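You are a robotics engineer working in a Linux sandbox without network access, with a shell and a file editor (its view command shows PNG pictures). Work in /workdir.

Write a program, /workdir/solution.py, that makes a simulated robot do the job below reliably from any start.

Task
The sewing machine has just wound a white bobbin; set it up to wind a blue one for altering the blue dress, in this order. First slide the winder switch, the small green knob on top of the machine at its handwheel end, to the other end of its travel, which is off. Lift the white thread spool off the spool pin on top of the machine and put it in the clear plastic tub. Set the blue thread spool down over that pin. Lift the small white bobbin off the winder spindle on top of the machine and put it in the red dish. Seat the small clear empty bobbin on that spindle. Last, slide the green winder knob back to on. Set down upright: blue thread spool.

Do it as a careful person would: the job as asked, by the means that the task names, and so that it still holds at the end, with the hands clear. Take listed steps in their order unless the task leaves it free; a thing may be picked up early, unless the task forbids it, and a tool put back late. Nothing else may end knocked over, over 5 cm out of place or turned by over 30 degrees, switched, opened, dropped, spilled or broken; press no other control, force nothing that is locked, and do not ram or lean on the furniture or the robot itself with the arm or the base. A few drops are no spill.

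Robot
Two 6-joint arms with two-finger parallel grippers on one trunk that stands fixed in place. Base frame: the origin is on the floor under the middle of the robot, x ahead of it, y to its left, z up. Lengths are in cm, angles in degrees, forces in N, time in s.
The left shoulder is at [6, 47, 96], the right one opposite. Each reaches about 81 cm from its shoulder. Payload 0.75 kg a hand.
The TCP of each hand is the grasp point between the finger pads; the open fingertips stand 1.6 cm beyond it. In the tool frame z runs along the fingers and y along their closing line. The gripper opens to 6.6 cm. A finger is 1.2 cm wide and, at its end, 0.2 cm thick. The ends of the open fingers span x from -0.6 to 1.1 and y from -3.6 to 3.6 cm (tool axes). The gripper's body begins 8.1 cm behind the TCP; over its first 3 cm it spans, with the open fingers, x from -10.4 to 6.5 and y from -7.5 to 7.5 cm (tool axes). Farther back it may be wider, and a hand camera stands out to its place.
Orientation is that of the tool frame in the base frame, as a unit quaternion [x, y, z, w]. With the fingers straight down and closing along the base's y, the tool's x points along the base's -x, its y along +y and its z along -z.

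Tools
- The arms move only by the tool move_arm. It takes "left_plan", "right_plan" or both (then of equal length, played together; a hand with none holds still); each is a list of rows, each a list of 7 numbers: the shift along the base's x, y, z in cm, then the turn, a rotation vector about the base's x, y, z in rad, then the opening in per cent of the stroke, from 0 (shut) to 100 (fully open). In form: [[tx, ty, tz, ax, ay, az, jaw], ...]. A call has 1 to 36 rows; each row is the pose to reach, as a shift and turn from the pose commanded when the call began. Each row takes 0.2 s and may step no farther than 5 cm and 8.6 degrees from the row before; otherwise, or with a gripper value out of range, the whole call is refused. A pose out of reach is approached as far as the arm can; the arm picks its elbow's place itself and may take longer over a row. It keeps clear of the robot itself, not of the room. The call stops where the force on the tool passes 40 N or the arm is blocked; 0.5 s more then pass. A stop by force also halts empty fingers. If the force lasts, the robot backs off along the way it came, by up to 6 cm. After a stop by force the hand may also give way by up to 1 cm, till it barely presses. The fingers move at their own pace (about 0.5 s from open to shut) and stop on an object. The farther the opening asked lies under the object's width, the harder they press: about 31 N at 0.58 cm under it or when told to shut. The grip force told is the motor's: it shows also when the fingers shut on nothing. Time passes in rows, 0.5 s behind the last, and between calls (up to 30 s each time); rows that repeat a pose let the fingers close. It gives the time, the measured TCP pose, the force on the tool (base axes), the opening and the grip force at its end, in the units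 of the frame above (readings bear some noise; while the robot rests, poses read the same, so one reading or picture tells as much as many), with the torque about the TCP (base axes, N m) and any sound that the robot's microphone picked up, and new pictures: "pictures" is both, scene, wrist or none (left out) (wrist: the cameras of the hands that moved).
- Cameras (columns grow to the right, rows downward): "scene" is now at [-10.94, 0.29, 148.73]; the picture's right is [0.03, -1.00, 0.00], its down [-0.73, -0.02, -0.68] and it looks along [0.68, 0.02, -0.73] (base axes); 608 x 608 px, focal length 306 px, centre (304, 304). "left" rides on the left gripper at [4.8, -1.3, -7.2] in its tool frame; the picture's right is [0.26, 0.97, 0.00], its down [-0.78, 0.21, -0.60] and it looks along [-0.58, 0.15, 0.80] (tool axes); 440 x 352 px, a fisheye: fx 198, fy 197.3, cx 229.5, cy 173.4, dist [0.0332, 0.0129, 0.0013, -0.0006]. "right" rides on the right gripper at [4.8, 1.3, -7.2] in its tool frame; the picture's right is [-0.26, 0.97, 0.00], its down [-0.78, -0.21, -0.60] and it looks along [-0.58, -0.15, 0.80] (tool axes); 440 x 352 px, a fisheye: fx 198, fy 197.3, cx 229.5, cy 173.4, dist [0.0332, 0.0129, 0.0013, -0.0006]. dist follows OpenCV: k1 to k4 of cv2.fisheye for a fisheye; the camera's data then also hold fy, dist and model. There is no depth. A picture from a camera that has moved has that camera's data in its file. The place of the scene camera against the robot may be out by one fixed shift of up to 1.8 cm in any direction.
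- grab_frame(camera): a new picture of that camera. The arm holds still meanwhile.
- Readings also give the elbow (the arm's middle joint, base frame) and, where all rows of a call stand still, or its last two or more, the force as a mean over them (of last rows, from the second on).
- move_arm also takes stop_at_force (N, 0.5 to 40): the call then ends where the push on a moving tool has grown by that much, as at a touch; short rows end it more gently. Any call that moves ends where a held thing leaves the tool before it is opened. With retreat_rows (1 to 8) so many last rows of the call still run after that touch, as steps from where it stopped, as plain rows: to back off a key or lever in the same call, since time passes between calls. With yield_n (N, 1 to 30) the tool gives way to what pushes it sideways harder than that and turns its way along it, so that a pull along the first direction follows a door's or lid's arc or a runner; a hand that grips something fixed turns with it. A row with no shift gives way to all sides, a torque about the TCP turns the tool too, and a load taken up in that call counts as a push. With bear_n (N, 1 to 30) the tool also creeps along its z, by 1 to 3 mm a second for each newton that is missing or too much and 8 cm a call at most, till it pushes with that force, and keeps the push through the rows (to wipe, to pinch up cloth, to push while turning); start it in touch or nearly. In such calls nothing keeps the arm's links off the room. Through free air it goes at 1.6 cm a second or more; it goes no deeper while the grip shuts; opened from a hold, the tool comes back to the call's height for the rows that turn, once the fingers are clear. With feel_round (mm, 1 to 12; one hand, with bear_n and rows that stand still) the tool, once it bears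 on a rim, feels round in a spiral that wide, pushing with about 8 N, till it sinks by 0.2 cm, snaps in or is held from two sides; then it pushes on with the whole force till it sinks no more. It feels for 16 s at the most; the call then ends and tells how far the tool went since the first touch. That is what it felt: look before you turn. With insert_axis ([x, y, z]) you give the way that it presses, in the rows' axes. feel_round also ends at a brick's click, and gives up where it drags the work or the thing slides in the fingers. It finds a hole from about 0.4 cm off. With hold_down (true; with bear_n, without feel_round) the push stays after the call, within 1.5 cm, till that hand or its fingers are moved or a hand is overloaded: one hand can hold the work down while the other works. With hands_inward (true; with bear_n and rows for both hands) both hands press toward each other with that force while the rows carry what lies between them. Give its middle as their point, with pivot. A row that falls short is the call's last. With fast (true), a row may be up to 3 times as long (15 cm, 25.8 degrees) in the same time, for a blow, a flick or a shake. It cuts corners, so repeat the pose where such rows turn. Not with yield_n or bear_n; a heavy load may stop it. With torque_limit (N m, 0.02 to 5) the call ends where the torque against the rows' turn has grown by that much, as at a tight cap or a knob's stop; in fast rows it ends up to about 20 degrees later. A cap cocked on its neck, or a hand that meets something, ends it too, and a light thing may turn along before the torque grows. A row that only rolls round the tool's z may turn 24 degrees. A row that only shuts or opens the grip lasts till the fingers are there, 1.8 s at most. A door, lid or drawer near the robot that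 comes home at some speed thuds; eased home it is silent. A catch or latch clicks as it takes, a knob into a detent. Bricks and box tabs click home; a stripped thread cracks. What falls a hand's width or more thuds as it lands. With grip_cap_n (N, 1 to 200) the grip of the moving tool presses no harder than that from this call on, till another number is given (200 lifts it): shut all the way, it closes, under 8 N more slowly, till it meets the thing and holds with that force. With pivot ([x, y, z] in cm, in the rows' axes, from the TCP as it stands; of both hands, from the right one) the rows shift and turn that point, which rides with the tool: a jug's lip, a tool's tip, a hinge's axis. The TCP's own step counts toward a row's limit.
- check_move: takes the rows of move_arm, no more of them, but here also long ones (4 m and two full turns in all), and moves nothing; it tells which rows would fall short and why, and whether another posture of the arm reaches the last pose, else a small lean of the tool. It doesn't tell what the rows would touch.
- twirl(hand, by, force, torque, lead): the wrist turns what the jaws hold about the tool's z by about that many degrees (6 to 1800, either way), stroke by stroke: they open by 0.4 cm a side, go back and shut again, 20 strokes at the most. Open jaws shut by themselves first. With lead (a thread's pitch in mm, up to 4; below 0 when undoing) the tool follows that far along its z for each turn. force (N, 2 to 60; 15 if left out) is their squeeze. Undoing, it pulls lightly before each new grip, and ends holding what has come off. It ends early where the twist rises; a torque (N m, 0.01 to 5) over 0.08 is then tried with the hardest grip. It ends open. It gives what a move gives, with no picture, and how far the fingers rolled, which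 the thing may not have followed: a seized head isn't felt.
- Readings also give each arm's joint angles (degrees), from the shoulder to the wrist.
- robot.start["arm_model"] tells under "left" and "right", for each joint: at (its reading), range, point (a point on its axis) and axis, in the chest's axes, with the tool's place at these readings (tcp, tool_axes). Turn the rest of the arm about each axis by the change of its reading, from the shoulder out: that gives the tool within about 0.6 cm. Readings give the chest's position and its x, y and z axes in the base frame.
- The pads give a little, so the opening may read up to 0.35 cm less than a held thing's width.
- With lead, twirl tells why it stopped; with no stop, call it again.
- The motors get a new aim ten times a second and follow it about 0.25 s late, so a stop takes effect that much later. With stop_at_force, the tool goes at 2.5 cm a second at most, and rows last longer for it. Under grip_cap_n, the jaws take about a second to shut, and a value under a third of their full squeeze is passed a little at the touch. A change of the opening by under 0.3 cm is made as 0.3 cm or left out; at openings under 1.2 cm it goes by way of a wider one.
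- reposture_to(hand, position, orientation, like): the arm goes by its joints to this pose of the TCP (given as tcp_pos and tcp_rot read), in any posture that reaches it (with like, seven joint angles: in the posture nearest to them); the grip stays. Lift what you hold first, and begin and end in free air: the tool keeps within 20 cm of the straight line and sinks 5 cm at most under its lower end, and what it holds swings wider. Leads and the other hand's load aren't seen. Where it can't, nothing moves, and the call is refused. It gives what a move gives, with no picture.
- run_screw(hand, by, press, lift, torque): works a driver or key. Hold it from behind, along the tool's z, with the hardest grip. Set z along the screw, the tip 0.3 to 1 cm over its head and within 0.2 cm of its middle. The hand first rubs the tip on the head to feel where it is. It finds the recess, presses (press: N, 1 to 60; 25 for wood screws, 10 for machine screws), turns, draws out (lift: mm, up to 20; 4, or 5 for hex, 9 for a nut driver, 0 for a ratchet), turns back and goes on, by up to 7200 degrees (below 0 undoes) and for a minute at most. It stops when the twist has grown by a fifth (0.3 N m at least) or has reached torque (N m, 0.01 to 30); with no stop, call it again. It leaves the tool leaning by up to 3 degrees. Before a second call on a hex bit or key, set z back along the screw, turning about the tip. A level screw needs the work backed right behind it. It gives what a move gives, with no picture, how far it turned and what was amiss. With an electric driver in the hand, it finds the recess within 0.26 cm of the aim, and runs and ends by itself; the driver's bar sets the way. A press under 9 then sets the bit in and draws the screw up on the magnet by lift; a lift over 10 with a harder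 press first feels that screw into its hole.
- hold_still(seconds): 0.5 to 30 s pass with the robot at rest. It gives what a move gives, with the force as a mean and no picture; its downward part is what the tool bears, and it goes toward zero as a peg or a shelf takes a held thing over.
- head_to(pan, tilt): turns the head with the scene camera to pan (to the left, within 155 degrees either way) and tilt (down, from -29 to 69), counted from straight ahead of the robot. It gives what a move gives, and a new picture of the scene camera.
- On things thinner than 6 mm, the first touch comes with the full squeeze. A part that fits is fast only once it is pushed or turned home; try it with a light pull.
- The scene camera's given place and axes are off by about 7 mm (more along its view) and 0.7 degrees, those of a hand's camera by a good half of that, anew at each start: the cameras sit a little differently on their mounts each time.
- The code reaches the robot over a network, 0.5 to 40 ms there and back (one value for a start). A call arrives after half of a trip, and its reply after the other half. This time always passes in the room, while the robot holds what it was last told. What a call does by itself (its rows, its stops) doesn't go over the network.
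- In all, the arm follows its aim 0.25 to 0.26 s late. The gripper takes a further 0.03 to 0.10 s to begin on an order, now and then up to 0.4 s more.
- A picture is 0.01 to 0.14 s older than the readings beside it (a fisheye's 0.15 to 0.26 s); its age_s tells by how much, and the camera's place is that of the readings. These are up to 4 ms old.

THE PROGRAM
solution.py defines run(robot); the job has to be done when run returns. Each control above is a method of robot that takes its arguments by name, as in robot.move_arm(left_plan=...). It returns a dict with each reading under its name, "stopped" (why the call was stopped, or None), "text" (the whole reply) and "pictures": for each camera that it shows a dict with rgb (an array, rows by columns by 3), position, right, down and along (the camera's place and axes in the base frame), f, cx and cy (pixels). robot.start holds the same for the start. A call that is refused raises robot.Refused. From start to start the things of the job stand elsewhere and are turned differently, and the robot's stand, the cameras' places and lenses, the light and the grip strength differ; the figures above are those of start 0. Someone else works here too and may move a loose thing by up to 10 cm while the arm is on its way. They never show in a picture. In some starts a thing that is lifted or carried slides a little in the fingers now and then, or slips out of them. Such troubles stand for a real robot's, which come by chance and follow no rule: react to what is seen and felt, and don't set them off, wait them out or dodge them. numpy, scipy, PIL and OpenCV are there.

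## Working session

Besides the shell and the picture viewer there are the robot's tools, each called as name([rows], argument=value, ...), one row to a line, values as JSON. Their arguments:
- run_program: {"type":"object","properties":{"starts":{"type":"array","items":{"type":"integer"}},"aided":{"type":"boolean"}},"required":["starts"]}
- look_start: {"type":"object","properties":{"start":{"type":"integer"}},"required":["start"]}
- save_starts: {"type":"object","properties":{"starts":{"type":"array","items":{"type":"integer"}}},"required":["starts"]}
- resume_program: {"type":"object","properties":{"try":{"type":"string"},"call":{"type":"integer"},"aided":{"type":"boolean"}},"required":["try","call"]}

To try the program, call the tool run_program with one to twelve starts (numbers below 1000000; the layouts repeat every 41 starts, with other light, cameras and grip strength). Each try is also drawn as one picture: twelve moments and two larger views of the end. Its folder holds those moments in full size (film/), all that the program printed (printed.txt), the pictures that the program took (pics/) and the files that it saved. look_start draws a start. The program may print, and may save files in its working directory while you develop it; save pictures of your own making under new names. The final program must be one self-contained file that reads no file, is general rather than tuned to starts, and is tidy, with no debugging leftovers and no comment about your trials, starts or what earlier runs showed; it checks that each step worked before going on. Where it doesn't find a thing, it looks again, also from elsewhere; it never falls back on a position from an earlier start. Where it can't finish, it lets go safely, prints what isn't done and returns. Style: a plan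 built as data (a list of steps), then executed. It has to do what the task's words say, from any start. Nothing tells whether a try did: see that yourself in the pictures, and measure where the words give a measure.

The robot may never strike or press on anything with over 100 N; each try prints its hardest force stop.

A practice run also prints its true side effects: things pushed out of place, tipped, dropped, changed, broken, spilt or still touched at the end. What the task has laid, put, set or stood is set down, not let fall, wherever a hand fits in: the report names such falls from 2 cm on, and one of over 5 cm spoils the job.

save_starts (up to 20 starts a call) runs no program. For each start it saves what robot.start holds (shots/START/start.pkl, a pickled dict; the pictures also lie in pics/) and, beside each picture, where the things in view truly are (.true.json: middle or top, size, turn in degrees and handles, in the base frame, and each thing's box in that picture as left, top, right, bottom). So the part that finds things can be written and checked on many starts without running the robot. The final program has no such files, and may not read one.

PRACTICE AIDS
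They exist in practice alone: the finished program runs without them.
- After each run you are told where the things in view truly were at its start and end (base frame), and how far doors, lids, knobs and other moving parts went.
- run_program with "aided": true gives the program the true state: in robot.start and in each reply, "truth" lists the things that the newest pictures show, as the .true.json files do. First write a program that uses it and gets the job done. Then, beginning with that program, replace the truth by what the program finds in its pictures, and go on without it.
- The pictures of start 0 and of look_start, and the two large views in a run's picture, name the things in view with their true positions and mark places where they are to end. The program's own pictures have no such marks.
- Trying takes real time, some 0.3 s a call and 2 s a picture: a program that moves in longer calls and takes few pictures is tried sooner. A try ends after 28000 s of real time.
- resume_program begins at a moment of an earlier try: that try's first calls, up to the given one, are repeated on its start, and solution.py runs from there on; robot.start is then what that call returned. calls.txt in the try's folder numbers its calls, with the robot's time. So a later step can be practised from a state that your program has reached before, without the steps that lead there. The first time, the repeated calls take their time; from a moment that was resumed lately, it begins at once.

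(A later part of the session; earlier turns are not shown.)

```bash
cd /workdir; cat dev/src/a_geometry.py dev/src/b_models.py dev/src/e_room.py
```

```text
"""Sets the sewing machine up to wind a blue bobbin.

Things are found by fitting their outlines to the pictures.  All places are kept in the
machine's frame: the origin is on the table under the winder spindle, x points to the
machine's back, y to its needle end and z up.  Lengths are in cm; poses are 4x4 matrices.
"""
from collections import namedtuple
from contextlib import suppress
from copy import copy
from functools import lru_cache, partial
from itertools import product

import cv2
import numpy as np
from numpy.linalg import inv, norm
from scipy.ndimage import gaussian_filter1d
from scipy.spatial import ConvexHull
from scipy.spatial.transform import Rotation

DEG = np.pi / 180
UP = np.array([0.0, 0.0, 1.0])


class Trouble(Exception):
    """A step did not work out; it may be tried again."""


class Dropped(Trouble):
    """A held thing has left the fingers."""


class Lost(Trouble):
    """A thing was sought from all sides in vain."""


# ---------------------------------------------------------------- geometry

def about_y(angle):
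    c, s = np.cos(angle), np.sin(angle)
    return np.array([[c, 0, s], [0, 1, 0], [-s, 0, c]])


def about_z(angle):
    c, s = np.cos(angle), np.sin(angle)
    return np.array([[c, -s, 0], [s, c, 0], [0, 0, 1]])


def pose(place=(0, 0, 0), turn=np.eye(3)):
    out = np.eye(4)
    out[:3, :3], out[:3, 3] = turn, place
    return out


def carried(frame, points):
    return np.asarray(points) @ frame[:3, :3].T + frame[:3, 3]


def rotvec(turn):
    return Rotation.from_matrix(turn[:3, :3]).as_rotvec()


def screw(twist):
    """The pose (or poses) that a twist of turn and shift leads to."""
    twist = np.asarray(twist, float)
    spin, shift = twist[..., :3], twist[..., 3:]
    angle = norm(spin, axis=-1, keepdims=True) + 1e-6
    side = np.cross(spin, shift)
    out = np.zeros(twist.shape[:-1] + (4, 4))
    out[..., :3, :3] = Rotation.from_rotvec(spin).as_matrix()
    out[..., :3, 3] = (shift + side * 2 * (np.sin(angle / 2) / angle) ** 2
                       + np.cross(spin, side) * (angle - np.sin(angle)) / angle ** 3)
    out[..., 3, 3] = 1
    return out


def unscrew(frame):
    spin, place = rotvec(frame), frame[:3, 3]
    side = np.cross(spin, place)
    return np.r_[spin, place - side / 2 + np.cross(spin, side) / (12 - spin @ spin / 5)]


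def doubt(turn, shift, about=(0, 0, 0)):
    """Covariance of a twist from its spreads in degrees and cm, each one number or three."""
    lever = np.eye(6)
    lever[3:, :3] = np.cross(np.eye(3), about)
    return lever @ np.diag(np.r_[np.ones(3) * turn * DEG, np.ones(3) * shift] ** 2 + 1e-10) @ lever.T


def raised(frame, height):
    return pose(UP * height) @ frame


def backed(tool, distance):
    """A tool pose drawn back along the fingers and a little upward."""
    return pose(distance * (0.3 * UP - 0.85 * tool[:3, 2])) @ tool


def pointing(heading, tilt):
    """Tool axes with the fingers tilted from straight down toward a heading (degrees)."""
    return about_z(heading * DEG) @ about_y((180 - tilt) * DEG)


# ---------------------------------------------------------------- shapes

class Part:
    """A convex piece of one colour.  The colour None marks a piece that only hides others."""

    def __init__(self, colour, points):
        self.colour, self.points = colour, np.asarray(points, float)
        hull = ConvexHull(self.points)
        planes = hull.equations
        face, corner = np.nonzero(hull.neighbors > np.arange(len(planes))[:, None])
        other = hull.neighbors[face, corner]
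        sharp = (planes[face, :3] * planes[other, :3]).sum(1) < 1 - 1e-7
        face, corner, other = face[sharp], corner[sharp], other[sharp]
        self.ends = hull.simplices[face, (corner + 1) % 3], hull.simplices[face, (corner + 2) % 3]
        self.sides = planes[face], planes[other]
        self.planes = planes[np.unique(planes.round(5), axis=0, return_index=True)[1]]
        self.middle = self.points.mean(0)
        self.size = norm(self.points - self.middle, axis=1).max()

    def depth(self, eye, rays):
        """How far each ray goes before it meets the piece."""
        out = np.full(len(rays), np.inf)
        away = self.middle - eye
        near = away @ away - (rays @ away) ** 2 < self.size ** 2
        slope = rays[near] @ self.planes[:, :3].T + 1e-12
        reach = -(self.planes @ np.r_[eye, 1]) / slope
        enter = np.where(slope < 0, reach, -np.inf).max(1)
        leave = np.where(slope > 0, reach, np.inf).min(1)
        out[near] = np.where((0 < enter) & (enter < leave), enter, np.inf)
        return out

    def outline(self, eye, spacing):
        """Points of the silhouette, `spacing` rad apart, and their outward normals."""
        rim = (self.sides[0] @ np.r_[eye, 1] > 0) != (self.sides[1] @ np.r_[eye, 1] > 0)
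        if not rim.any():
            return np.zeros((0, 3)), np.zeros((0, 3))
        a, b = (self.points[end[rim]] - eye for end in self.ends)
        normal = np.cross(a, b)
        span = np.arctan2(norm(normal, axis=1), (a * b).sum(1)) + 1e-12
        normal *= (-np.sign(normal @ (self.middle - eye)) / (norm(normal, axis=1) + 1e-12))[:, None]
        run = np.r_[0, np.cumsum(span)]
        count = max(int(run[-1] / spacing), 12)
        at = (np.arange(count) + 0.5) * run[-1] / count
        edge = np.searchsorted(run, at) - 1
        share = ((at - run[edge]) / span[edge])[:, None]
        weight_a = (1 - share) * norm(b[edge], axis=1, keepdims=True)
        weight_b = share * norm(a[edge], axis=1, keepdims=True)
        return eye + (a[edge] * weight_a + b[edge] * weight_b) / (weight_a + weight_b), normal[edge]


def block(x, y, z, rounding=0.02):
    arc = np.linspace(0, np.pi / 2, 5)
    corner = np.array([[np.cos(a) * np.cos(b), np.sin(a) * np.cos(b), np.sin(b)]
                       for a in arc for b in arc[:-1]] + [UP])
    limits = np.array([x, y, z], float)
    half = np.ptp(limits, axis=1) / 2
    rounding = np.minimum(rounding, half - 1e-3)
    signs = np.array(list(product((-1, 1), repeat=3)))
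    return (limits.mean(1) + signs[:, None] * (half - rounding + rounding * corner)).reshape(-1, 3)


def drum(centre, axis, *rings, sides=32):
    """A body of revolution about one of the axes, from rings of (level, radius)."""
    angle = np.arange(sides) * 2 * np.pi / sides
    points = np.vstack([np.c_[np.full(sides, level), radius * np.cos(angle), radius * np.sin(angle)]
                        for level, radius in rings])
    return np.roll(points, axis, axis=1) + centre


def rod(colour, radius, low, high, at=(0, 0)):
    return Part(colour, drum((*at[:2], 0), 2, (low, radius), (high, radius)))


MACHINE_TOP = 28.14
Peg = namedtuple('Peg', 'seat tip')
PIN = Peg(np.array([2.0, 8.5, 28.3]), 33.5)
SPINDLE = Peg(np.array([0.0, 0.0, 28.4]), 30.1)
SWITCH = {'on': np.array([0.0, -2.72, 28.18]), 'off': np.array([-1.4, -2.72, 28.18])}

MACHINE = [
    Part('cream', block((-7.89, 8.79), (-6.04, 36.19), (0, 5.5), 1.12)),
    Part('cream', block((-7.93, 8.57), (-6, 36), (5.3, 7.33))),
    Part('cream', block((-6.21, 7.05), (-6.04, 6.35), (5, 26.93), 1.39)),
    Part('cream', block((-4.97, 5.78), (-5.5, 26.48), (19.13, MACHINE_TOP), 1.71)),
    Part('green', block((-4.44, 5.3), (18.45, 26.62), (14.13, 22), 1.13)),
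    Part('green', block((-4.5, 5.35), (25, 27.28), (13.93, 27.59), 1.42)),
    Part('green', block((-6.24, -6.2), (-4.76, 5.21), (8.9, 25.37), 0.05)),
    Part('green', block((-7.2, -5.12), (7.08, 9.68), (20.38, 21.18), 0.3)),
    Part('green', drum((0.5, 0, 22.8), 1, (-8.41, 3.26), (-8.3, 3.5), (-8.06, 3.61),
                       (-7.81, 3.61), (-7.57, 3.5), (-7.46, 3.26))),
    Part('red', block((-3.92, -1.95), (-7.14, -6.12), (9.59, 10.97), 0.27)),
    *(Part('cream', drum((0, 0.2, z), 0, (-7.23, 2.04), (-6.5, 2.04))) for z in (14.5, 22.1)),
    *(Part(None, drum((0, 0.2, z), 0, (-8.2, 1.8), (-7.2, 1.8))) for z in (14.5, 22.1)),
    rod('red', 1.87, 28.12, 28.25, PIN.seat),
    rod('metal', 0.25, 28.25, 33.42, PIN.seat),
    rod(None, 1.05, MACHINE_TOP, 28.4, SPINDLE.seat),
    rod('metal', 0.25, 28.4, 29.95, SPINDLE.seat),
]
HOUSING = MACHINE[:10]
KNOB = [Part('green', block((-0.8, 0.8), (-0.59, 0.59), (0, 1.35), 0.23))]
TUB = [Part('pale', np.vstack([block((-6.48, 6.48), (-4.48, 4.48), (4.9, 5), (1.1, 1.1, 0.02)),
                               block((-6, 6), (-4, 4), (0, 0.1), (1.1, 1.1, 0.02))]))]
DISH = [Part('red', drum((0, 0, 0), 2, (0, 3.32), (0.6, 3.6), (1.3, 3.88), (2, 4.01), (2.6, 4.01), (3, 3.78))
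             * (1.248, 1, 1))]


def capped(radius, height, bore):
    """The top face of a spool or bobbin, with its hole."""
    return [rod('lit', radius, height - 0.005, height), rod('dark', bore, height, height + 0.005)]


WHITE_SPOOL = [rod('pale', 1.38, 0, 4.195), *capped(1.45, 4.2, 0.37)]
BLUE_SPOOL = [rod('pale', 1.44, 0, 0.3), rod('blue', 1.397, 0.3, 3.9), rod('pale', 1.44, 3.9, 4.195),
              *capped(1.44, 4.2, 0.37)]
WHITE_BOBBIN = [rod('pale', 1.025, 0, 1.165), *capped(1.025, 1.17, 0.29)]
CLEAR_BOBBIN = [rod('pale', 1.018, 0, 0.07), rod('pale', 0.45, 0.07, 1.07), rod('pale', 1.018, 1.07, 1.138),
                *capped(1.018, 1.143, 0.285)]

FINGER = np.array([(0.71, 0.02, 1.68), (-0.26, 0.02, 1.67), (0.71, 0.25, 1.68), (-0.26, 0.25, 1.67),
                   (1.72, 0.58, -3.7), (1.72, 2.45, -3.4), (-2.73, 0.69, -5.21), (-2.73, 2.5, -5.21),
                   (1.5, 0.75, -5.5), (1.5, 2.5, -5.5)])
KNUCKLE = drum((1.63, 0, -4.9), 1, (0.75, 0.98), (2.67, 0.98), sides=16)
FINGER_ROOT = np.array(list(product((-1.99, 1.77), (0.78, 2.73), (-5.4, -7.5))))


@lru_cache(maxsize=None)
def fingers(width):
    """Both fingers in the tool frame at an opening."""
    return [Part('dark', (points + (0, width / 2, 0)) * (1, side, 1))
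            for side in (-1, 1) for points in (FINGER, KNUCKLE, FINGER_ROOT)]


# ---------------------------------------------------------------- the room

# `pad` is the point between the fingers (tool frame) that goes to the thing's axis at `grip` above its foot.
# `tilts` are the angles between the fingers and that axis; beyond `steepest` the camera can't tell how it is held.
Kind = namedtuple('Kind', 'radius height pad grip opening tilts steepest peg')
SPOOL = Kind(1.43, 4.2, np.array([0.25, 0, 0.9]), 3.0, 4.4, range(30, 86, 5), 60, PIN)
BOBBIN = Kind(1.025, 1.15, np.array([0.5, 0, 1.55]), 0.35, 3.6, range(20, 66, 5), 35, SPINDLE)
KNOB_KIND = Kind(0.8, 1.35, np.array([0.4, 0, 1.4]), 0.55, 3.4, range(15, 56, 5), 55, None)

# A level place where things may be: its height, its x and y limits, and how it looks behind them.
Surface = namedtuple('Surface', 'level area backdrop')
TABLE = Surface(0.0, ((-18, 18), (-46, 92)), 'dark')
BED = Surface(7.33, ((-8, 8), (7, 36)), 'cream')
TOP = Surface(MACHINE_TOP, ((-4.5, 5.5), (-5, 27)), 'cream')

TABLE_HEIGHT = 76.0
RIGHT_OF_MACHINE, LEFT_OF_MACHINE = np.array([-3.0, -19, 0]), np.array([-6.0, 62, 0])


class Thing:
    """A loose thing.  Its pose is that of its foot: in the tool frame while held, and None while not known.

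    `hint` is where a search for it begins.  A vessel has no kind, but the height of its `floor`.
    """

    def __init__(self, name, parts, kind=None, peg=None, hint=None, floor=None):
        self.name, self.parts, self.kind, self.peg, self.hint, self.floor = name, parts, kind, peg, hint, floor
        self.pose = pose(peg.seat) if peg else None
        self.hull = np.vstack([part.points[::4] for part in parts])

    @property
    def upright(self):
        return self.pose[2, 2] > 0.7

    @property
    def on_machine(self):
        return self.pose[2, 3] > BED.level - 2

    def lose(self):
        self.hint, self.pose, self.peg = self.pose[:3, 3], None, None

    def shape(self, upright, peg=None):
        """The parts to look for when it stands, lies or sits on a peg."""
        if upright and not peg:
            return self.parts
        *body, top, hole = self.parts
        if peg:
            return [*body, top, rod('metal', 0.26, top.middle[2], peg.tip - peg.seat[2] - 0.12)]
        return [*body, hole, Part('dark', hole.points - hole.middle - 0.003 * UP)]

    def holds(self, place):
        """Whether a place is well inside this vessel."""
        x, y, z = carried(inv(self.pose), place)
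        rim = self.hull[:, 2].max()
        return z < rim + 1.5 and (self.parts[0].planes @ (x, y, rim - 1, 1)).max() < -0.9


class Boxes:
    """Obstacles, each as (pose, low corner, high corner, whether things are stood on it, margin in passing)."""

    def __init__(self, entries):
        frames, lows, highs, bearing, self.margins = (np.array(column) for column in zip(*entries))
        self.into, self.middles, self.halves = inv(frames), (lows + highs) / 2, (highs - lows) / 2
        self.bearing = np.nonzero(bearing)[0]

    def gaps(self, points):
        local = points @ np.swapaxes(self.into[:, :3, :3], 1, 2) + (self.into[:, :3, 3] - self.middles)[:, None]
        out = np.abs(local) - self.halves[:, None]
        return (norm(np.maximum(out, 0), axis=2) + np.minimum(out.max(2), 0)).T


class Room:
    """What is known of the machine, the things and the arms."""

    def __init__(self, robot):
        self.robot, self.arms = robot, {}
        self.stand = self.machine_in_scene = self.switch = None
        self.things = {thing.name: thing for thing in (
            Thing('tub', TUB, hint=LEFT_OF_MACHINE, floor=0.4),
            Thing('dish', DISH, hint=RIGHT_OF_MACHINE, floor=2.35),
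            Thing('white spool', WHITE_SPOOL, SPOOL, PIN),
            Thing('blue spool', BLUE_SPOOL, SPOOL, hint=RIGHT_OF_MACHINE),
            Thing('white bobbin', WHITE_BOBBIN, BOBBIN, SPINDLE),
            Thing('clear bobbin', CLEAR_BOBBIN, BOBBIN, hint=RIGHT_OF_MACHINE))}

    def holder(self, thing):
        return next((arm for arm in self.arms.values() if arm.load is thing), None)

    def placed(self):
        """The things whose place is known and that no hand holds."""
        return [thing for thing in self.things.values() if thing.pose is not None and not self.holder(thing)]

    def surfaces(self):
        floors = [Surface(vessel.floor, np.add.outer(vessel.pose[:2, 3], (-6, 6)), vessel.parts[0].colour)
                  for vessel in self.placed() if vessel.floor]
        return [*floors, TABLE, BED, TOP]

    def surface_under(self, place):
        vessel = next((thing for thing in self.placed() if thing.floor and thing.holds(place)), None)
        if vessel:
            return Surface(vessel.floor, None, vessel.parts[0].colour)
        for surface in (TOP, BED):
            low, high = np.transpose(surface.area)
            if place[2] > surface.level - 1 and ((low < place[:2]) & (place[:2] < high)).all():
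                return surface
        return TABLE

    def landmarks(self):
        if self.switch:
            return MACHINE + [Part('green', KNOB[0].points + SWITCH[self.switch])]
        return MACHINE + [Part(None, np.vstack([KNOB[0].points + end for end in SWITCH.values()]))]

    def boxes(self, things=(), spots=()):
        """The obstacles, without these things and without what stands on the machine at these spots."""
        here, base = np.eye(4), inv(pose(self.stand[:3], about_z(self.stand[3])))
        table, wall = ((-18, -47, -5), (60, 130, 0)), ((-100, -70, -80), (100, -49, 100))
        trunk = (-40, -57, 0), (14, 57, 91.5)
        entries = [(here, *table, True, 8), (here, *wall, False, 3.5), (base, *trunk, False, 3.5)]
        for part in self.landmarks():
            low, high = part.points.min(0), part.points.max(0)
            if low[2] < 28 or all(norm(part.middle[:2] - spot[:2]) > 0.8 for spot in spots):
                bearing = any(abs(high[2] - surface.level) < 0.6 for surface in (TOP, BED))
                entries.append((here, low, high, bearing, 3.5))
        for thing in self.placed():
            low, high = thing.hull.min(0), thing.hull.max(0)
            if thing.name == 'tub':
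                for axis, side in product((0, 1), (-1, 1)):
                    wall = np.array([low, high])
                    wall[:, axis] = np.sort(side * (high[axis] - np.array([0, 0.3])))
                    entries.append((thing.pose, *wall, False, 3.5))
            elif thing not in things:
                entries.append((thing.pose, low, high - UP * (0.5 if thing.floor else 0), bool(thing.floor), 3.5))
        return Boxes(entries)
```

```bash
cd /workdir; cat dev/src/c_vision.py dev/src/f_finding.py
```

```text
# ---------------------------------------------------------------- pictures

# How a colour stands out from its neighbours in (brightness, greenness, blueness); the first that applies counts.
CUES = {'blue': (0, 0, 1), 'green': (0, 1, 0), 'red': (0, -0.7, 0), 'dark': (-1, 0, 0),
        'metal': (-1.3, 0, 0), 'cream': (1, 0, 0)}

Outline = namedtuple('Outline', 'points normals cues owners')
Fit = namedtuple('Fit', 'pose cov share count')


def cue(inside, outside):
    """The change to expect across a border; zero stands for any change at all."""
    for colour, mix in CUES.items():
        if colour in (inside, outside):
            return np.array(mix) * (1 if colour == inside else -1)
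    return np.array({('lit', 'pale'): (1, 0, 0), ('pale', 'lit'): (-1, 0, 0)}.get((inside, outside), (0, 0, 0)))


def contrast(change, cues):
    return np.where(cues.any(-1), (change * cues).sum(-1), norm(change, axis=-1))


def sample(image, pixels):
    pixels = pixels.astype(np.float32)
    return cv2.remap(image, pixels[..., 0], pixels[..., 1], cv2.INTER_LINEAR, borderMode=cv2.BORDER_REPLICATE)


class View:
    """One picture.  Poses given to it and by it are in the camera's frame."""

    def __init__(self, picture):
        self.lens = picture
        self.camera = pose(picture['position'], np.c_[picture['right'], picture['down'], picture['along']])
        self.fisheye = picture.get('model') == 'fisheye'
        self.pixel = 1 / picture['f']
        self.rgb = picture['rgb'].astype(np.float32)
        red, green, blue = np.moveaxis(np.log(cv2.GaussianBlur(self.rgb, (0, 0), 0.7) + 12), 2, 0)
        self.tones = np.dstack([red + green / 1.5, (green - red) / 0.22, (blue - red) / 0.4])
        self.blurred = {}
        self.clear = np.zeros(red.shape, np.uint8)
        self.clear[2:-2, 2:-2] = 1
        if self.fisheye:
            rows, columns = np.indices(red.shape)
            self.clear[np.hypot(columns - picture['cx'], rows - picture['cy']) > 222] = 0
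            self.clear[318:] = 0

    def project(self, points):
        lens, x, y, z = self.lens, points[..., 0], points[..., 1], points[..., 2]
        if self.fisheye:
            off = np.hypot(x, y) + 1e-9
            angle = np.arctan2(off, z)
            scale = angle * np.polyval(np.r_[lens['dist'][::-1], 1], angle * angle) / off
        else:
            scale = 1 / np.maximum(z, 1e-3)
        return np.stack([lens['cx'] + lens['f'] * scale * x,
                         lens['cy'] + lens.get('fy', lens['f']) * scale * y], -1)

    def shows(self, pixels):
        index = np.clip(pixels + 0.5, 0, np.array(self.clear.shape[::-1]) - 1).astype(int)
        return self.clear[index[..., 1], index[..., 0]] > 0

    def cover(self, parts, frame, margin):
        """Leaves out the pixels of these parts, and `margin` more around them."""
        mask = np.zeros_like(self.clear)
        for part in parts:
            points, _ = part.outline(inv(frame)[:3, 3], 3 * self.pixel)
            if len(points):
                pixels = np.clip(self.project(carried(frame, points)), -2000, 2000)
                pixels = pixels[np.argsort(np.arctan2(*(pixels - pixels.mean(0)).T))]
                cv2.fillPoly(mask, [pixels.round().astype(np.int32)], 1)
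        disc = cv2.getStructuringElement(cv2.MORPH_ELLIPSE, (2 * margin + 1,) * 2)
        self.clear = self.clear & (1 - cv2.dilate(mask, disc))

    def outline(self, parts, frame, backdrop, spacing, others=()):
        """The borders between colours that these parts show; `others` are (parts, frame) that may hide them."""
        eye = inv(frame)[:3, 3]
        drawn = [(*part.outline(eye, spacing * self.pixel * (0.5 if part.size < 2.7 else 1)), index)
                 for index, part in enumerate(parts) if part.colour]
        points, normals = (np.vstack([piece[k] for piece in drawn]) for k in (0, 1))
        owners = np.concatenate([np.full(len(piece[0]), piece[2]) for piece in drawn])
        sight = (points - eye) / norm(points - eye, axis=1, keepdims=True)

        colours = np.array([part.colour or '' for part in parts] + [''] * sum(len(hiding) for hiding, _ in others))

        def met(offset):
            """The part and the colour seen so many pixels outside each point; '' where something hides it."""
            rays = sight + normals * offset * self.pixel
            rays /= norm(rays, axis=1, keepdims=True)
            depths = [part.depth(eye, rays) for part in parts]
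            for hiding, where in others:
                into = inv(where) @ frame
                depths += [part.depth(carried(into, eye), rays @ into[:3, :3].T) for part in hiding]
            first, depth = np.argmin(depths, 0), np.min(depths, 0)
            colour = np.where((colours[first] == '') & (depth > norm(points - eye, axis=1)), 'other', colours[first])
            return first, np.where(np.isinf(depth), backdrop, colour)

        own = colours[owners]
        inside, beside, beyond = met(-1.2)[1], met(0.1)[1], met(1.5)[1]
        keep = (met(-0.1)[0] == owners) & (inside == own) & (beside == beyond) & (beside != own) & (beside != '')
        keep &= (own != 'lit') | ~np.isin(beside, ('other', 'cream'))
        cues = np.array([cue(a, b) for a, b in zip(own[keep], beside[keep])]).reshape(-1, 3)
        return Outline(points[keep], normals[keep], cues, owners[keep])

    def trace(self, outline, frame):
        """The outline's pixels, and the picture's unit vectors across it."""
        points, normals = carried(frame, outline.points), outline.normals @ frame[:3, :3].T
        pixels = self.project(points)
        along = self.project(points + 1e-3 * np.cross(normals, points)) - pixels
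        across = along[:, ::-1] * (-1, 1) / norm(along, axis=1, keepdims=True)
        outward = self.project(points + 1e-2 * normals) - pixels
        return pixels, across * np.sign((across * outward).sum(1))[:, None]

    def slopes(self, outline, frame, pixels, across):
        """How far each point moves across the outline for each part of a twist."""
        moved = [self.project(carried(frame @ screw(1e-4 * unit), outline.points)) for unit in np.eye(6)]
        return ((np.array(moved) - pixels) * across).sum(2).T / 1e-4

    def marks(self, outline, frames, across, blur):
        """For each pose and point, how well the picture bears the outline out (NaN where it can't be seen)."""
        if blur not in self.blurred:
            self.blurred[blur] = cv2.GaussianBlur(self.tones, (0, 0), 0.5 * blur)
        pixels = self.project(outline.points @ np.swapaxes(frames[:, :3, :3], 1, 2) + frames[:, None, :3, 3])
        inner, outer = pixels - across * blur, pixels + across * blur
        change = sample(self.blurred[blur], inner) - sample(self.blurred[blur], outer)
        seen = self.shows(inner) & self.shows(outer)
        return np.where(seen, np.clip(contrast(change, outline.cues), -0.5, 1), np.nan)

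    def edges(self, pixels, across, cues, reach):
        """For each point, the offset of the best edge within reach and its strength (0 for none)."""
        steps = np.arange(-reach - 3, reach + 3.1, 0.5)
        line = pixels[:, None] + across[:, None] * steps[:, None]
        along = (across[:, ::-1] * (-1, 1))[:, None]
        tones, rgb = (sum(sample(image, line + k * along) for k in (-1, 0, 1)) / 3 for image in (self.tones, self.rgb))
        at = np.arange(6, len(steps) - 6)
        step = contrast(tones[:, at - 3] - tones[:, at + 3], cues[:, None])
        hue = rgb[:, at + 4] - rgb[:, at - 4]
        hue /= norm(hue, axis=2, keepdims=True) + 1e-6
        gradient = gaussian_filter1d(rgb, 1.2, axis=1, order=1)
        before, here, after = ((gradient[:, at + k] * hue).sum(2) for k in (-1, 0, 1))
        seen = self.shows(line)
        peak = (here >= before) & (here > after) & (here > 0) & (step > 0.2) & seen[:, at - 4] & seen[:, at + 4]
        strength = np.where(peak, np.minimum(step, 1), 0)
        best = (strength * np.exp(-(steps[at] / reach) ** 2)).argmax(1)
        pick = np.arange(len(pixels)), best
        nudge = 0.25 * (before - after)[pick] / np.minimum((before - 2 * here + after)[pick], -1e-6)
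        return steps[at][best] + np.clip(nudge, -0.3, 0.3), strength[pick]

    def seek(self, outline, frame, cov):
        """The twist, within the doubt `cov`, that lays the outline best on the picture; coarse to fine."""
        pixels, across = self.trace(outline, frame)
        root = np.linalg.cholesky(cov)
        seen = self.shows(pixels)
        if seen.sum() < 5:
            return np.zeros(6)
        spread = np.sqrt(((self.slopes(outline, frame, pixels, across)[seen] @ root) ** 2).sum(1).mean())
        dice, kept, scale = np.random.default_rng(0), np.zeros((1, 6)), 1.3
        while spread * scale > 1.5:
            count = int(np.clip(150 * spread * scale, 500, 4000))
            tries = np.vstack([kept, kept[np.arange(count) % len(kept)] + scale * dice.normal(size=(count, 6))])
            blur = int(np.clip(spread * scale / 3, 2, 6))
            marks = self.marks(outline, frame @ screw(tries @ root.T), across, blur)
            score = np.nan_to_num(marks, nan=0.15).mean(1) - 0.002 * (tries ** 2).sum(1)
            kept, scale = tries[np.argsort(-score)[:10]], scale * 0.45
        return root @ kept[0]

    def fit(self, parts, guess, cov, backdrop='any', others=()):
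        """The pose near `guess` at which the parts' outline lies on the picture's edges."""
        frame = guess @ screw(self.seek(self.outline(parts, guess, backdrop, 6, others), guess, cov))
        stiffness = inv(cov)
        for reach in (5, 3, 2, 2):
            outline = self.outline(parts, frame, backdrop, 3, others)
            pixels, across = self.trace(outline, frame)
            seen = self.shows(pixels - 2 * across) & self.shows(pixels + 2 * across)
            if seen.sum() < 8:
                return Fit(guess, cov, 0.0, 0)
            slopes = self.slopes(outline, frame, pixels, across)[seen]
            offset, strength = self.edges(pixels[seen], across[seen], outline.cues[seen], reach)
            strayed, twist = unscrew(inv(guess) @ frame), np.zeros(6)
            for width in np.maximum(reach * 0.6 ** np.arange(1, 8), 0.6):
                weight = strength / (1 + ((offset - slopes @ twist) / width) ** 2) ** 2
                known = stiffness + slopes.T @ (slopes * weight[:, None])
                twist = np.linalg.solve(known, slopes.T @ (weight * offset) - stiffness @ strayed)
            frame = guess @ screw(strayed + twist)
        agreed = (np.abs(offset - slopes @ twist) < 1.2) & (strength > 0)
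        return Fit(frame, inv(known), agreed.mean(), len(agreed))

    def scan(self, parts, ground, area, yaws, step, blur, backdrop, stance=np.eye(4)):
        """The likeliest poses on the plane z = 0 of `ground`, within an area of (x limits, y limits)."""
        cell = np.arange(-7.5, 8) * step
        shifts = np.array([pose((x, y, 0)) for x, y in product(cell, cell)])
        found = []
        for x, y in product(*(np.arange(low + 8 * step, high + 8 * step, 16 * step) for low, high in area)):
            diagonal = carried(ground, shifts[::17, :3, 3] + (x, y, 0))
            if np.ptp(area, axis=1).min() <= 0 or not self.shows(self.project(diagonal)).any():
                continue
            for yaw in yaws:
                spot = pose((x, y, 0), about_z(yaw * DEG)) @ stance
                outline = self.outline(parts, ground @ spot, backdrop, 3 * blur)
                if len(outline.points) < 8:
                    continue
                marks = self.marks(outline, ground @ shifts @ spot, self.trace(outline, ground @ spot)[1], blur)
                marks = np.nan_to_num(marks, nan=0.1)
                weight = np.bincount(outline.owners)[outline.owners] ** -0.5
                score = marks @ weight / weight.sum()
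                found.append((score.max(), shifts[score.argmax()] @ spot))
        return [frame for _, frame in sorted(found, key=lambda entry: -entry[0])]


# ---------------------------------------------------------------- choosing poses

HEADINGS = range(-120, 161, 10)


def rank(arm, options, width, boxes):
    """The merit and the result of the best of some (dislike, tool poses, result)."""
    best = -np.inf, None
    for dislike, tools, result in sorted(options, key=lambda option: option[0]):
        if 1 - dislike <= best[0]:
            break
        ease = arm.ease(tools, width, boxes)
        if ease >= 0 and ease - dislike > best[0]:
            best = ease - dislike, result
    return best


def choose(arm, options, width, spots=()):
    result = rank(arm, options, width, arm.room.boxes(spots=spots))[1]
    if result is None:
        raise Trouble(f'the {arm.side} hand has no room there')
    return result


def ablest(room, rate):
    """The merit and the result of the better `rate(arm)`, and that arm."""
    return max(((*rate(arm), arm) for arm in room.arms.values()), key=lambda plan: plan[0])


def twist(arm, tool):
    """How many degrees a tool pose is turned to the left of the way from the shoulder to it."""
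    away, across = tool[:3, 3] - arm.base(arm.state)[:3, 3], tool[:3, 1]
    return np.arctan2(-away[:2] @ across[:2], away[0] * across[1] - away[1] * across[0]) / DEG


def nearest_arm(room, place):
    return min(room.arms.values(), key=lambda arm: arm.distance(place))


def rest(arm):
    """Takes an arm back to where it began."""
    if norm(arm.joints - arm.home) > 0.1:
        arm.travel(arm.home)


def use(arm):
    """Takes the other arm out of the way.  Before its first job, an arm finds its camera's mount and the machine."""
    for other in arm.room.arms.values():
        if other is not arm:
            rest(other)
    if arm.awake:
        return
    arm.grip(STROKE, rows=1)
    for place, (turn, tilt) in product(FIRST_LOOKS[arm.side], ((10, 42), (-15, 50))):
        tools = {(heading, lean): pose(place, pointing(heading, lean))
                 for heading, lean in product(HEADINGS, (35, 42, 50, 58))}
        options = [(abs(twist(arm, tool) - turn) / 100 + abs(lean - tilt) / 50, [tool], tool)
                   for (_, lean), tool in tools.items()]
        with suppress(Trouble):
            arm.travel(arm.joints_for(choose(arm, options, STROKE)))
            arm.awake = arm.look()
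        if arm.awake:
            return
    raise Trouble(f'the {arm.side} hand does not see the machine')


# ---------------------------------------------------------------- finding things

FIRST_LOOKS = {'right': ((-7, -10, 37), (-9, -17, 36), (-12, -4, 38)),
               'left': ((-8, 22, 37), (-11, 27, 37), (-14, 30, 37))}
LOOKOUTS = np.array([*product((-11, 4), (-34, -16, 46, 64, 80), [0]), *product([-13], (-2, 14, 30), [0]),
                     (-3, 20, BED.level), (0, 2, TOP.level), (0, 18, TOP.level)])
EYE, GAZE = np.array([4.8, 0, -7.2]), np.array([-0.15, 0, 0.99])


def scene_views(room):
    """Scene pictures: the first as the head stands, further ones from other angles."""
    yield View(room.robot.grab_frame(camera='scene')['pictures']['scene'])
    for pan, tilt in ((-20, 45), (-50, 45), (20, 45), (0, 35)):
        yield View(room.robot.head_to(pan=pan, tilt=tilt)['pictures']['scene'])


def find_machine(room):
    for view in scene_views(room):
        ground = inv(view.camera) @ pose((0, 0, TABLE_HEIGHT))
        likely = view.scan(MACHINE, ground, ((18, 76), (-100, 100)), range(-70, 71, 10), 1.8, 5, 'any')
        fits = [view.fit(MACHINE, ground @ spot, doubt((0.7, 0.7, 5), (1.5, 1.5, 1))) for spot in likely[:8]]
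        fit = max((fit for fit in fits if fit.count > 100), key=lambda fit: fit.share, default=None)
        if fit and fit.share > 0.42:
            machine = room.machine_in_scene = view.camera @ fit.pose
            room.stand = np.r_[machine[:2, 3], TABLE_HEIGHT, rotvec(machine)[2]]
            room.arms = {side: Arm(room, side) for side in SHOULDERS}
            return
    raise Trouble('the sewing machine is not to be seen')


def in_sight(eye, place):
    """Whether the machine leaves the view of a place free."""
    ray = (place - eye)[None] / norm(place - eye)
    return all(part.depth(eye, ray)[0] > norm(place - eye) for part in HOUSING)


def fit_thing(view, ground, thing, frame, peg, backdrop, shift, rise):
    """Fits a thing near a pose in the machine's frame, which it may leave by about `shift` and `rise`."""
    upright = frame[2, 2] > 0.7
    turn = 0 if upright and thing.kind else min(5 + 5 * shift, 10)
    into = np.kron(np.eye(2), frame[:3, :3].T)
    cov = into @ doubt((0, 0, turn), (shift, shift, rise)) @ into.T
    hiding = HOUSING + [Part(None, KNOB[0].points + end) for end in SWITCH.values()]
    fit = view.fit(thing.shape(upright, peg), ground @ frame, cov,
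                   'any' if backdrop == 'cream' else backdrop, [(hiding, ground)])
    return fit._replace(pose=inv(ground) @ fit.pose, share=fit.share * min(fit.count / 22, 1))


def sight(arm, thing, shift, rise):
    """Fits a thing near its known pose in the arm's last picture; tells whether it is there."""
    backdrop = arm.room.surface_under(thing.pose[:3, 3]).backdrop if thing.kind else 'any'
    fit = fit_thing(arm.view, arm.ground(arm.state), thing, thing.pose, thing.peg, backdrop, shift, rise)
    seen = fit.share > (0.5 if thing.kind else 0.58)
    if seen:
        thing.pose = fit.pose
    return seen


def spot(room, view, ground, thing, around, reach, fallen):
    """Searches a picture for a thing near a place; if it may have `fallen`, also on its peg and on its side."""
    eye, kind, found = inv(ground)[:3, 3], thing.kind, []
    step = kind.radius / 5.5 if kind else 0.7
    blur = int(np.clip(0.8 * step / view.pixel / norm(around - eye), 2, 6))
    stances = [(np.eye(4), [0] if kind else range(0, 180, 15))]
    if kind and fallen:
        stances.append((pose((-kind.height / 2, 0, kind.radius), about_y(90 * DEG)), range(0, 180, 20)))
        if norm(kind.peg.seat - around) < reach and all(other.peg is not kind.peg for other in room.placed()):
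            found.append((fit_thing(view, ground, thing, pose(kind.peg.seat), kind.peg, 'any', 0.1, 0.1), kind.peg))
    for surface, (stance, yaws) in product(room.surfaces() if kind and fallen else [TABLE], stances):
        area = np.clip(np.add.outer(around[:2], (-reach, reach)).T, *np.transpose(surface.area)).T
        if abs(surface.level - around[2]) > 10:
            continue
        level = pose(UP * surface.level)
        parts = thing.shape(stance[2, 2] > 0.7)
        likely = [level @ frame for frame in view.scan(parts, ground @ level, area, yaws, step, blur,
                                                       surface.backdrop, stance)[:20]]
        likely = [frame for frame in likely if in_sight(eye, carried(frame, UP * 0.6) + UP * 0.4)
                  and (not kind or room.surface_under(frame[:3, 3]).level == surface.level)]
        found += [(fit_thing(view, ground, thing, frame, None, surface.backdrop, max(step, 0.3), 0.05), None)
                  for frame in likely[:4]]
    fit, peg = max(found, key=lambda entry: entry[0].share + (0.15 if entry[1] else 0), default=(None, None))
    if fit and fit.share > (0.55 if peg else 0.7):
        thing.pose, thing.peg = fit.pose, peg


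def look_at(arm, place, turn):
    """Points a hand's camera at a place, with the hand turned by about `turn` degrees."""
    options = []
    for heading, tilt, distance in product(HEADINGS, (0, 15, 30, 45, 58), (31, 25, 19)):
        axes = pointing(heading, tilt)
        eye = place - distance * axes @ GAZE
        tool = pose(eye - axes @ EYE, axes)
        if in_sight(eye, place + UP):
            options.append((abs(twist(arm, tool) - turn) / 100 + tilt / 80 + (31 - distance) / 40, [tool], tool))
    tool = choose(arm, options, STROKE)
    use(arm)
    if not arm.load:
        arm.opening = STROKE
    arm.travel(arm.joints_for(tool))
    arm.look()


def search(room, thing):
    """Looks for a thing from one place after another, beginning where it was last."""
    fallen = thing.hint is not RIGHT_OF_MACHINE
    start = np.r_[thing.hint[:2], room.surface_under(thing.hint).level]
    if thing.name == 'tub':
        rest(nearest_arm(room, start))
        for view in scene_views(room):
            ground = view.fit(MACHINE, inv(view.camera) @ room.machine_in_scene, doubt(1, 1)).pose
            spot(room, view, ground, thing, start, 28, False)
            if thing.pose is not None:
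                return
    outlooks = [(start, 20), (start, -25)] + [(place, turn) for turn in (10, -30) for place in LOOKOUTS]
    for count, (place, turn) in enumerate(sorted(outlooks, key=lambda outlook: (
            norm((outlook[0] - start) * (1, 1, 0.3 if start[2] > outlook[0][2] else 2)) + abs(outlook[1]) / 3))):
        arm = nearest_arm(room, place)
        try:
            look_at(arm, place, turn)
        except Dropped:
            raise
        except Trouble:
            continue
        ground = arm.ground(arm.state)
        unseen = [other for other in room.things.values()
                  if other.pose is None and other.hint is RIGHT_OF_MACHINE and other is not thing]
        for other in [*unseen, thing] if thing.pose is None else unseen:
            view = copy(arm.view)
            for known in room.placed():
                if not (known.floor and other is thing and fallen):
                    view.cover(known.parts, ground @ known.pose, 2)
            if other is thing or norm(place - RIGHT_OF_MACHINE) < 25:
                spot(room, view, ground, other, place, 19, other is thing and (fallen or count > 2))
        if thing.pose is not None and (fallen or count > 1 or all(other.pose is not None for other in unseen)):
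            return
    if thing.pose is None:
        raise Lost(f'the {thing.name} is not to be seen')
```

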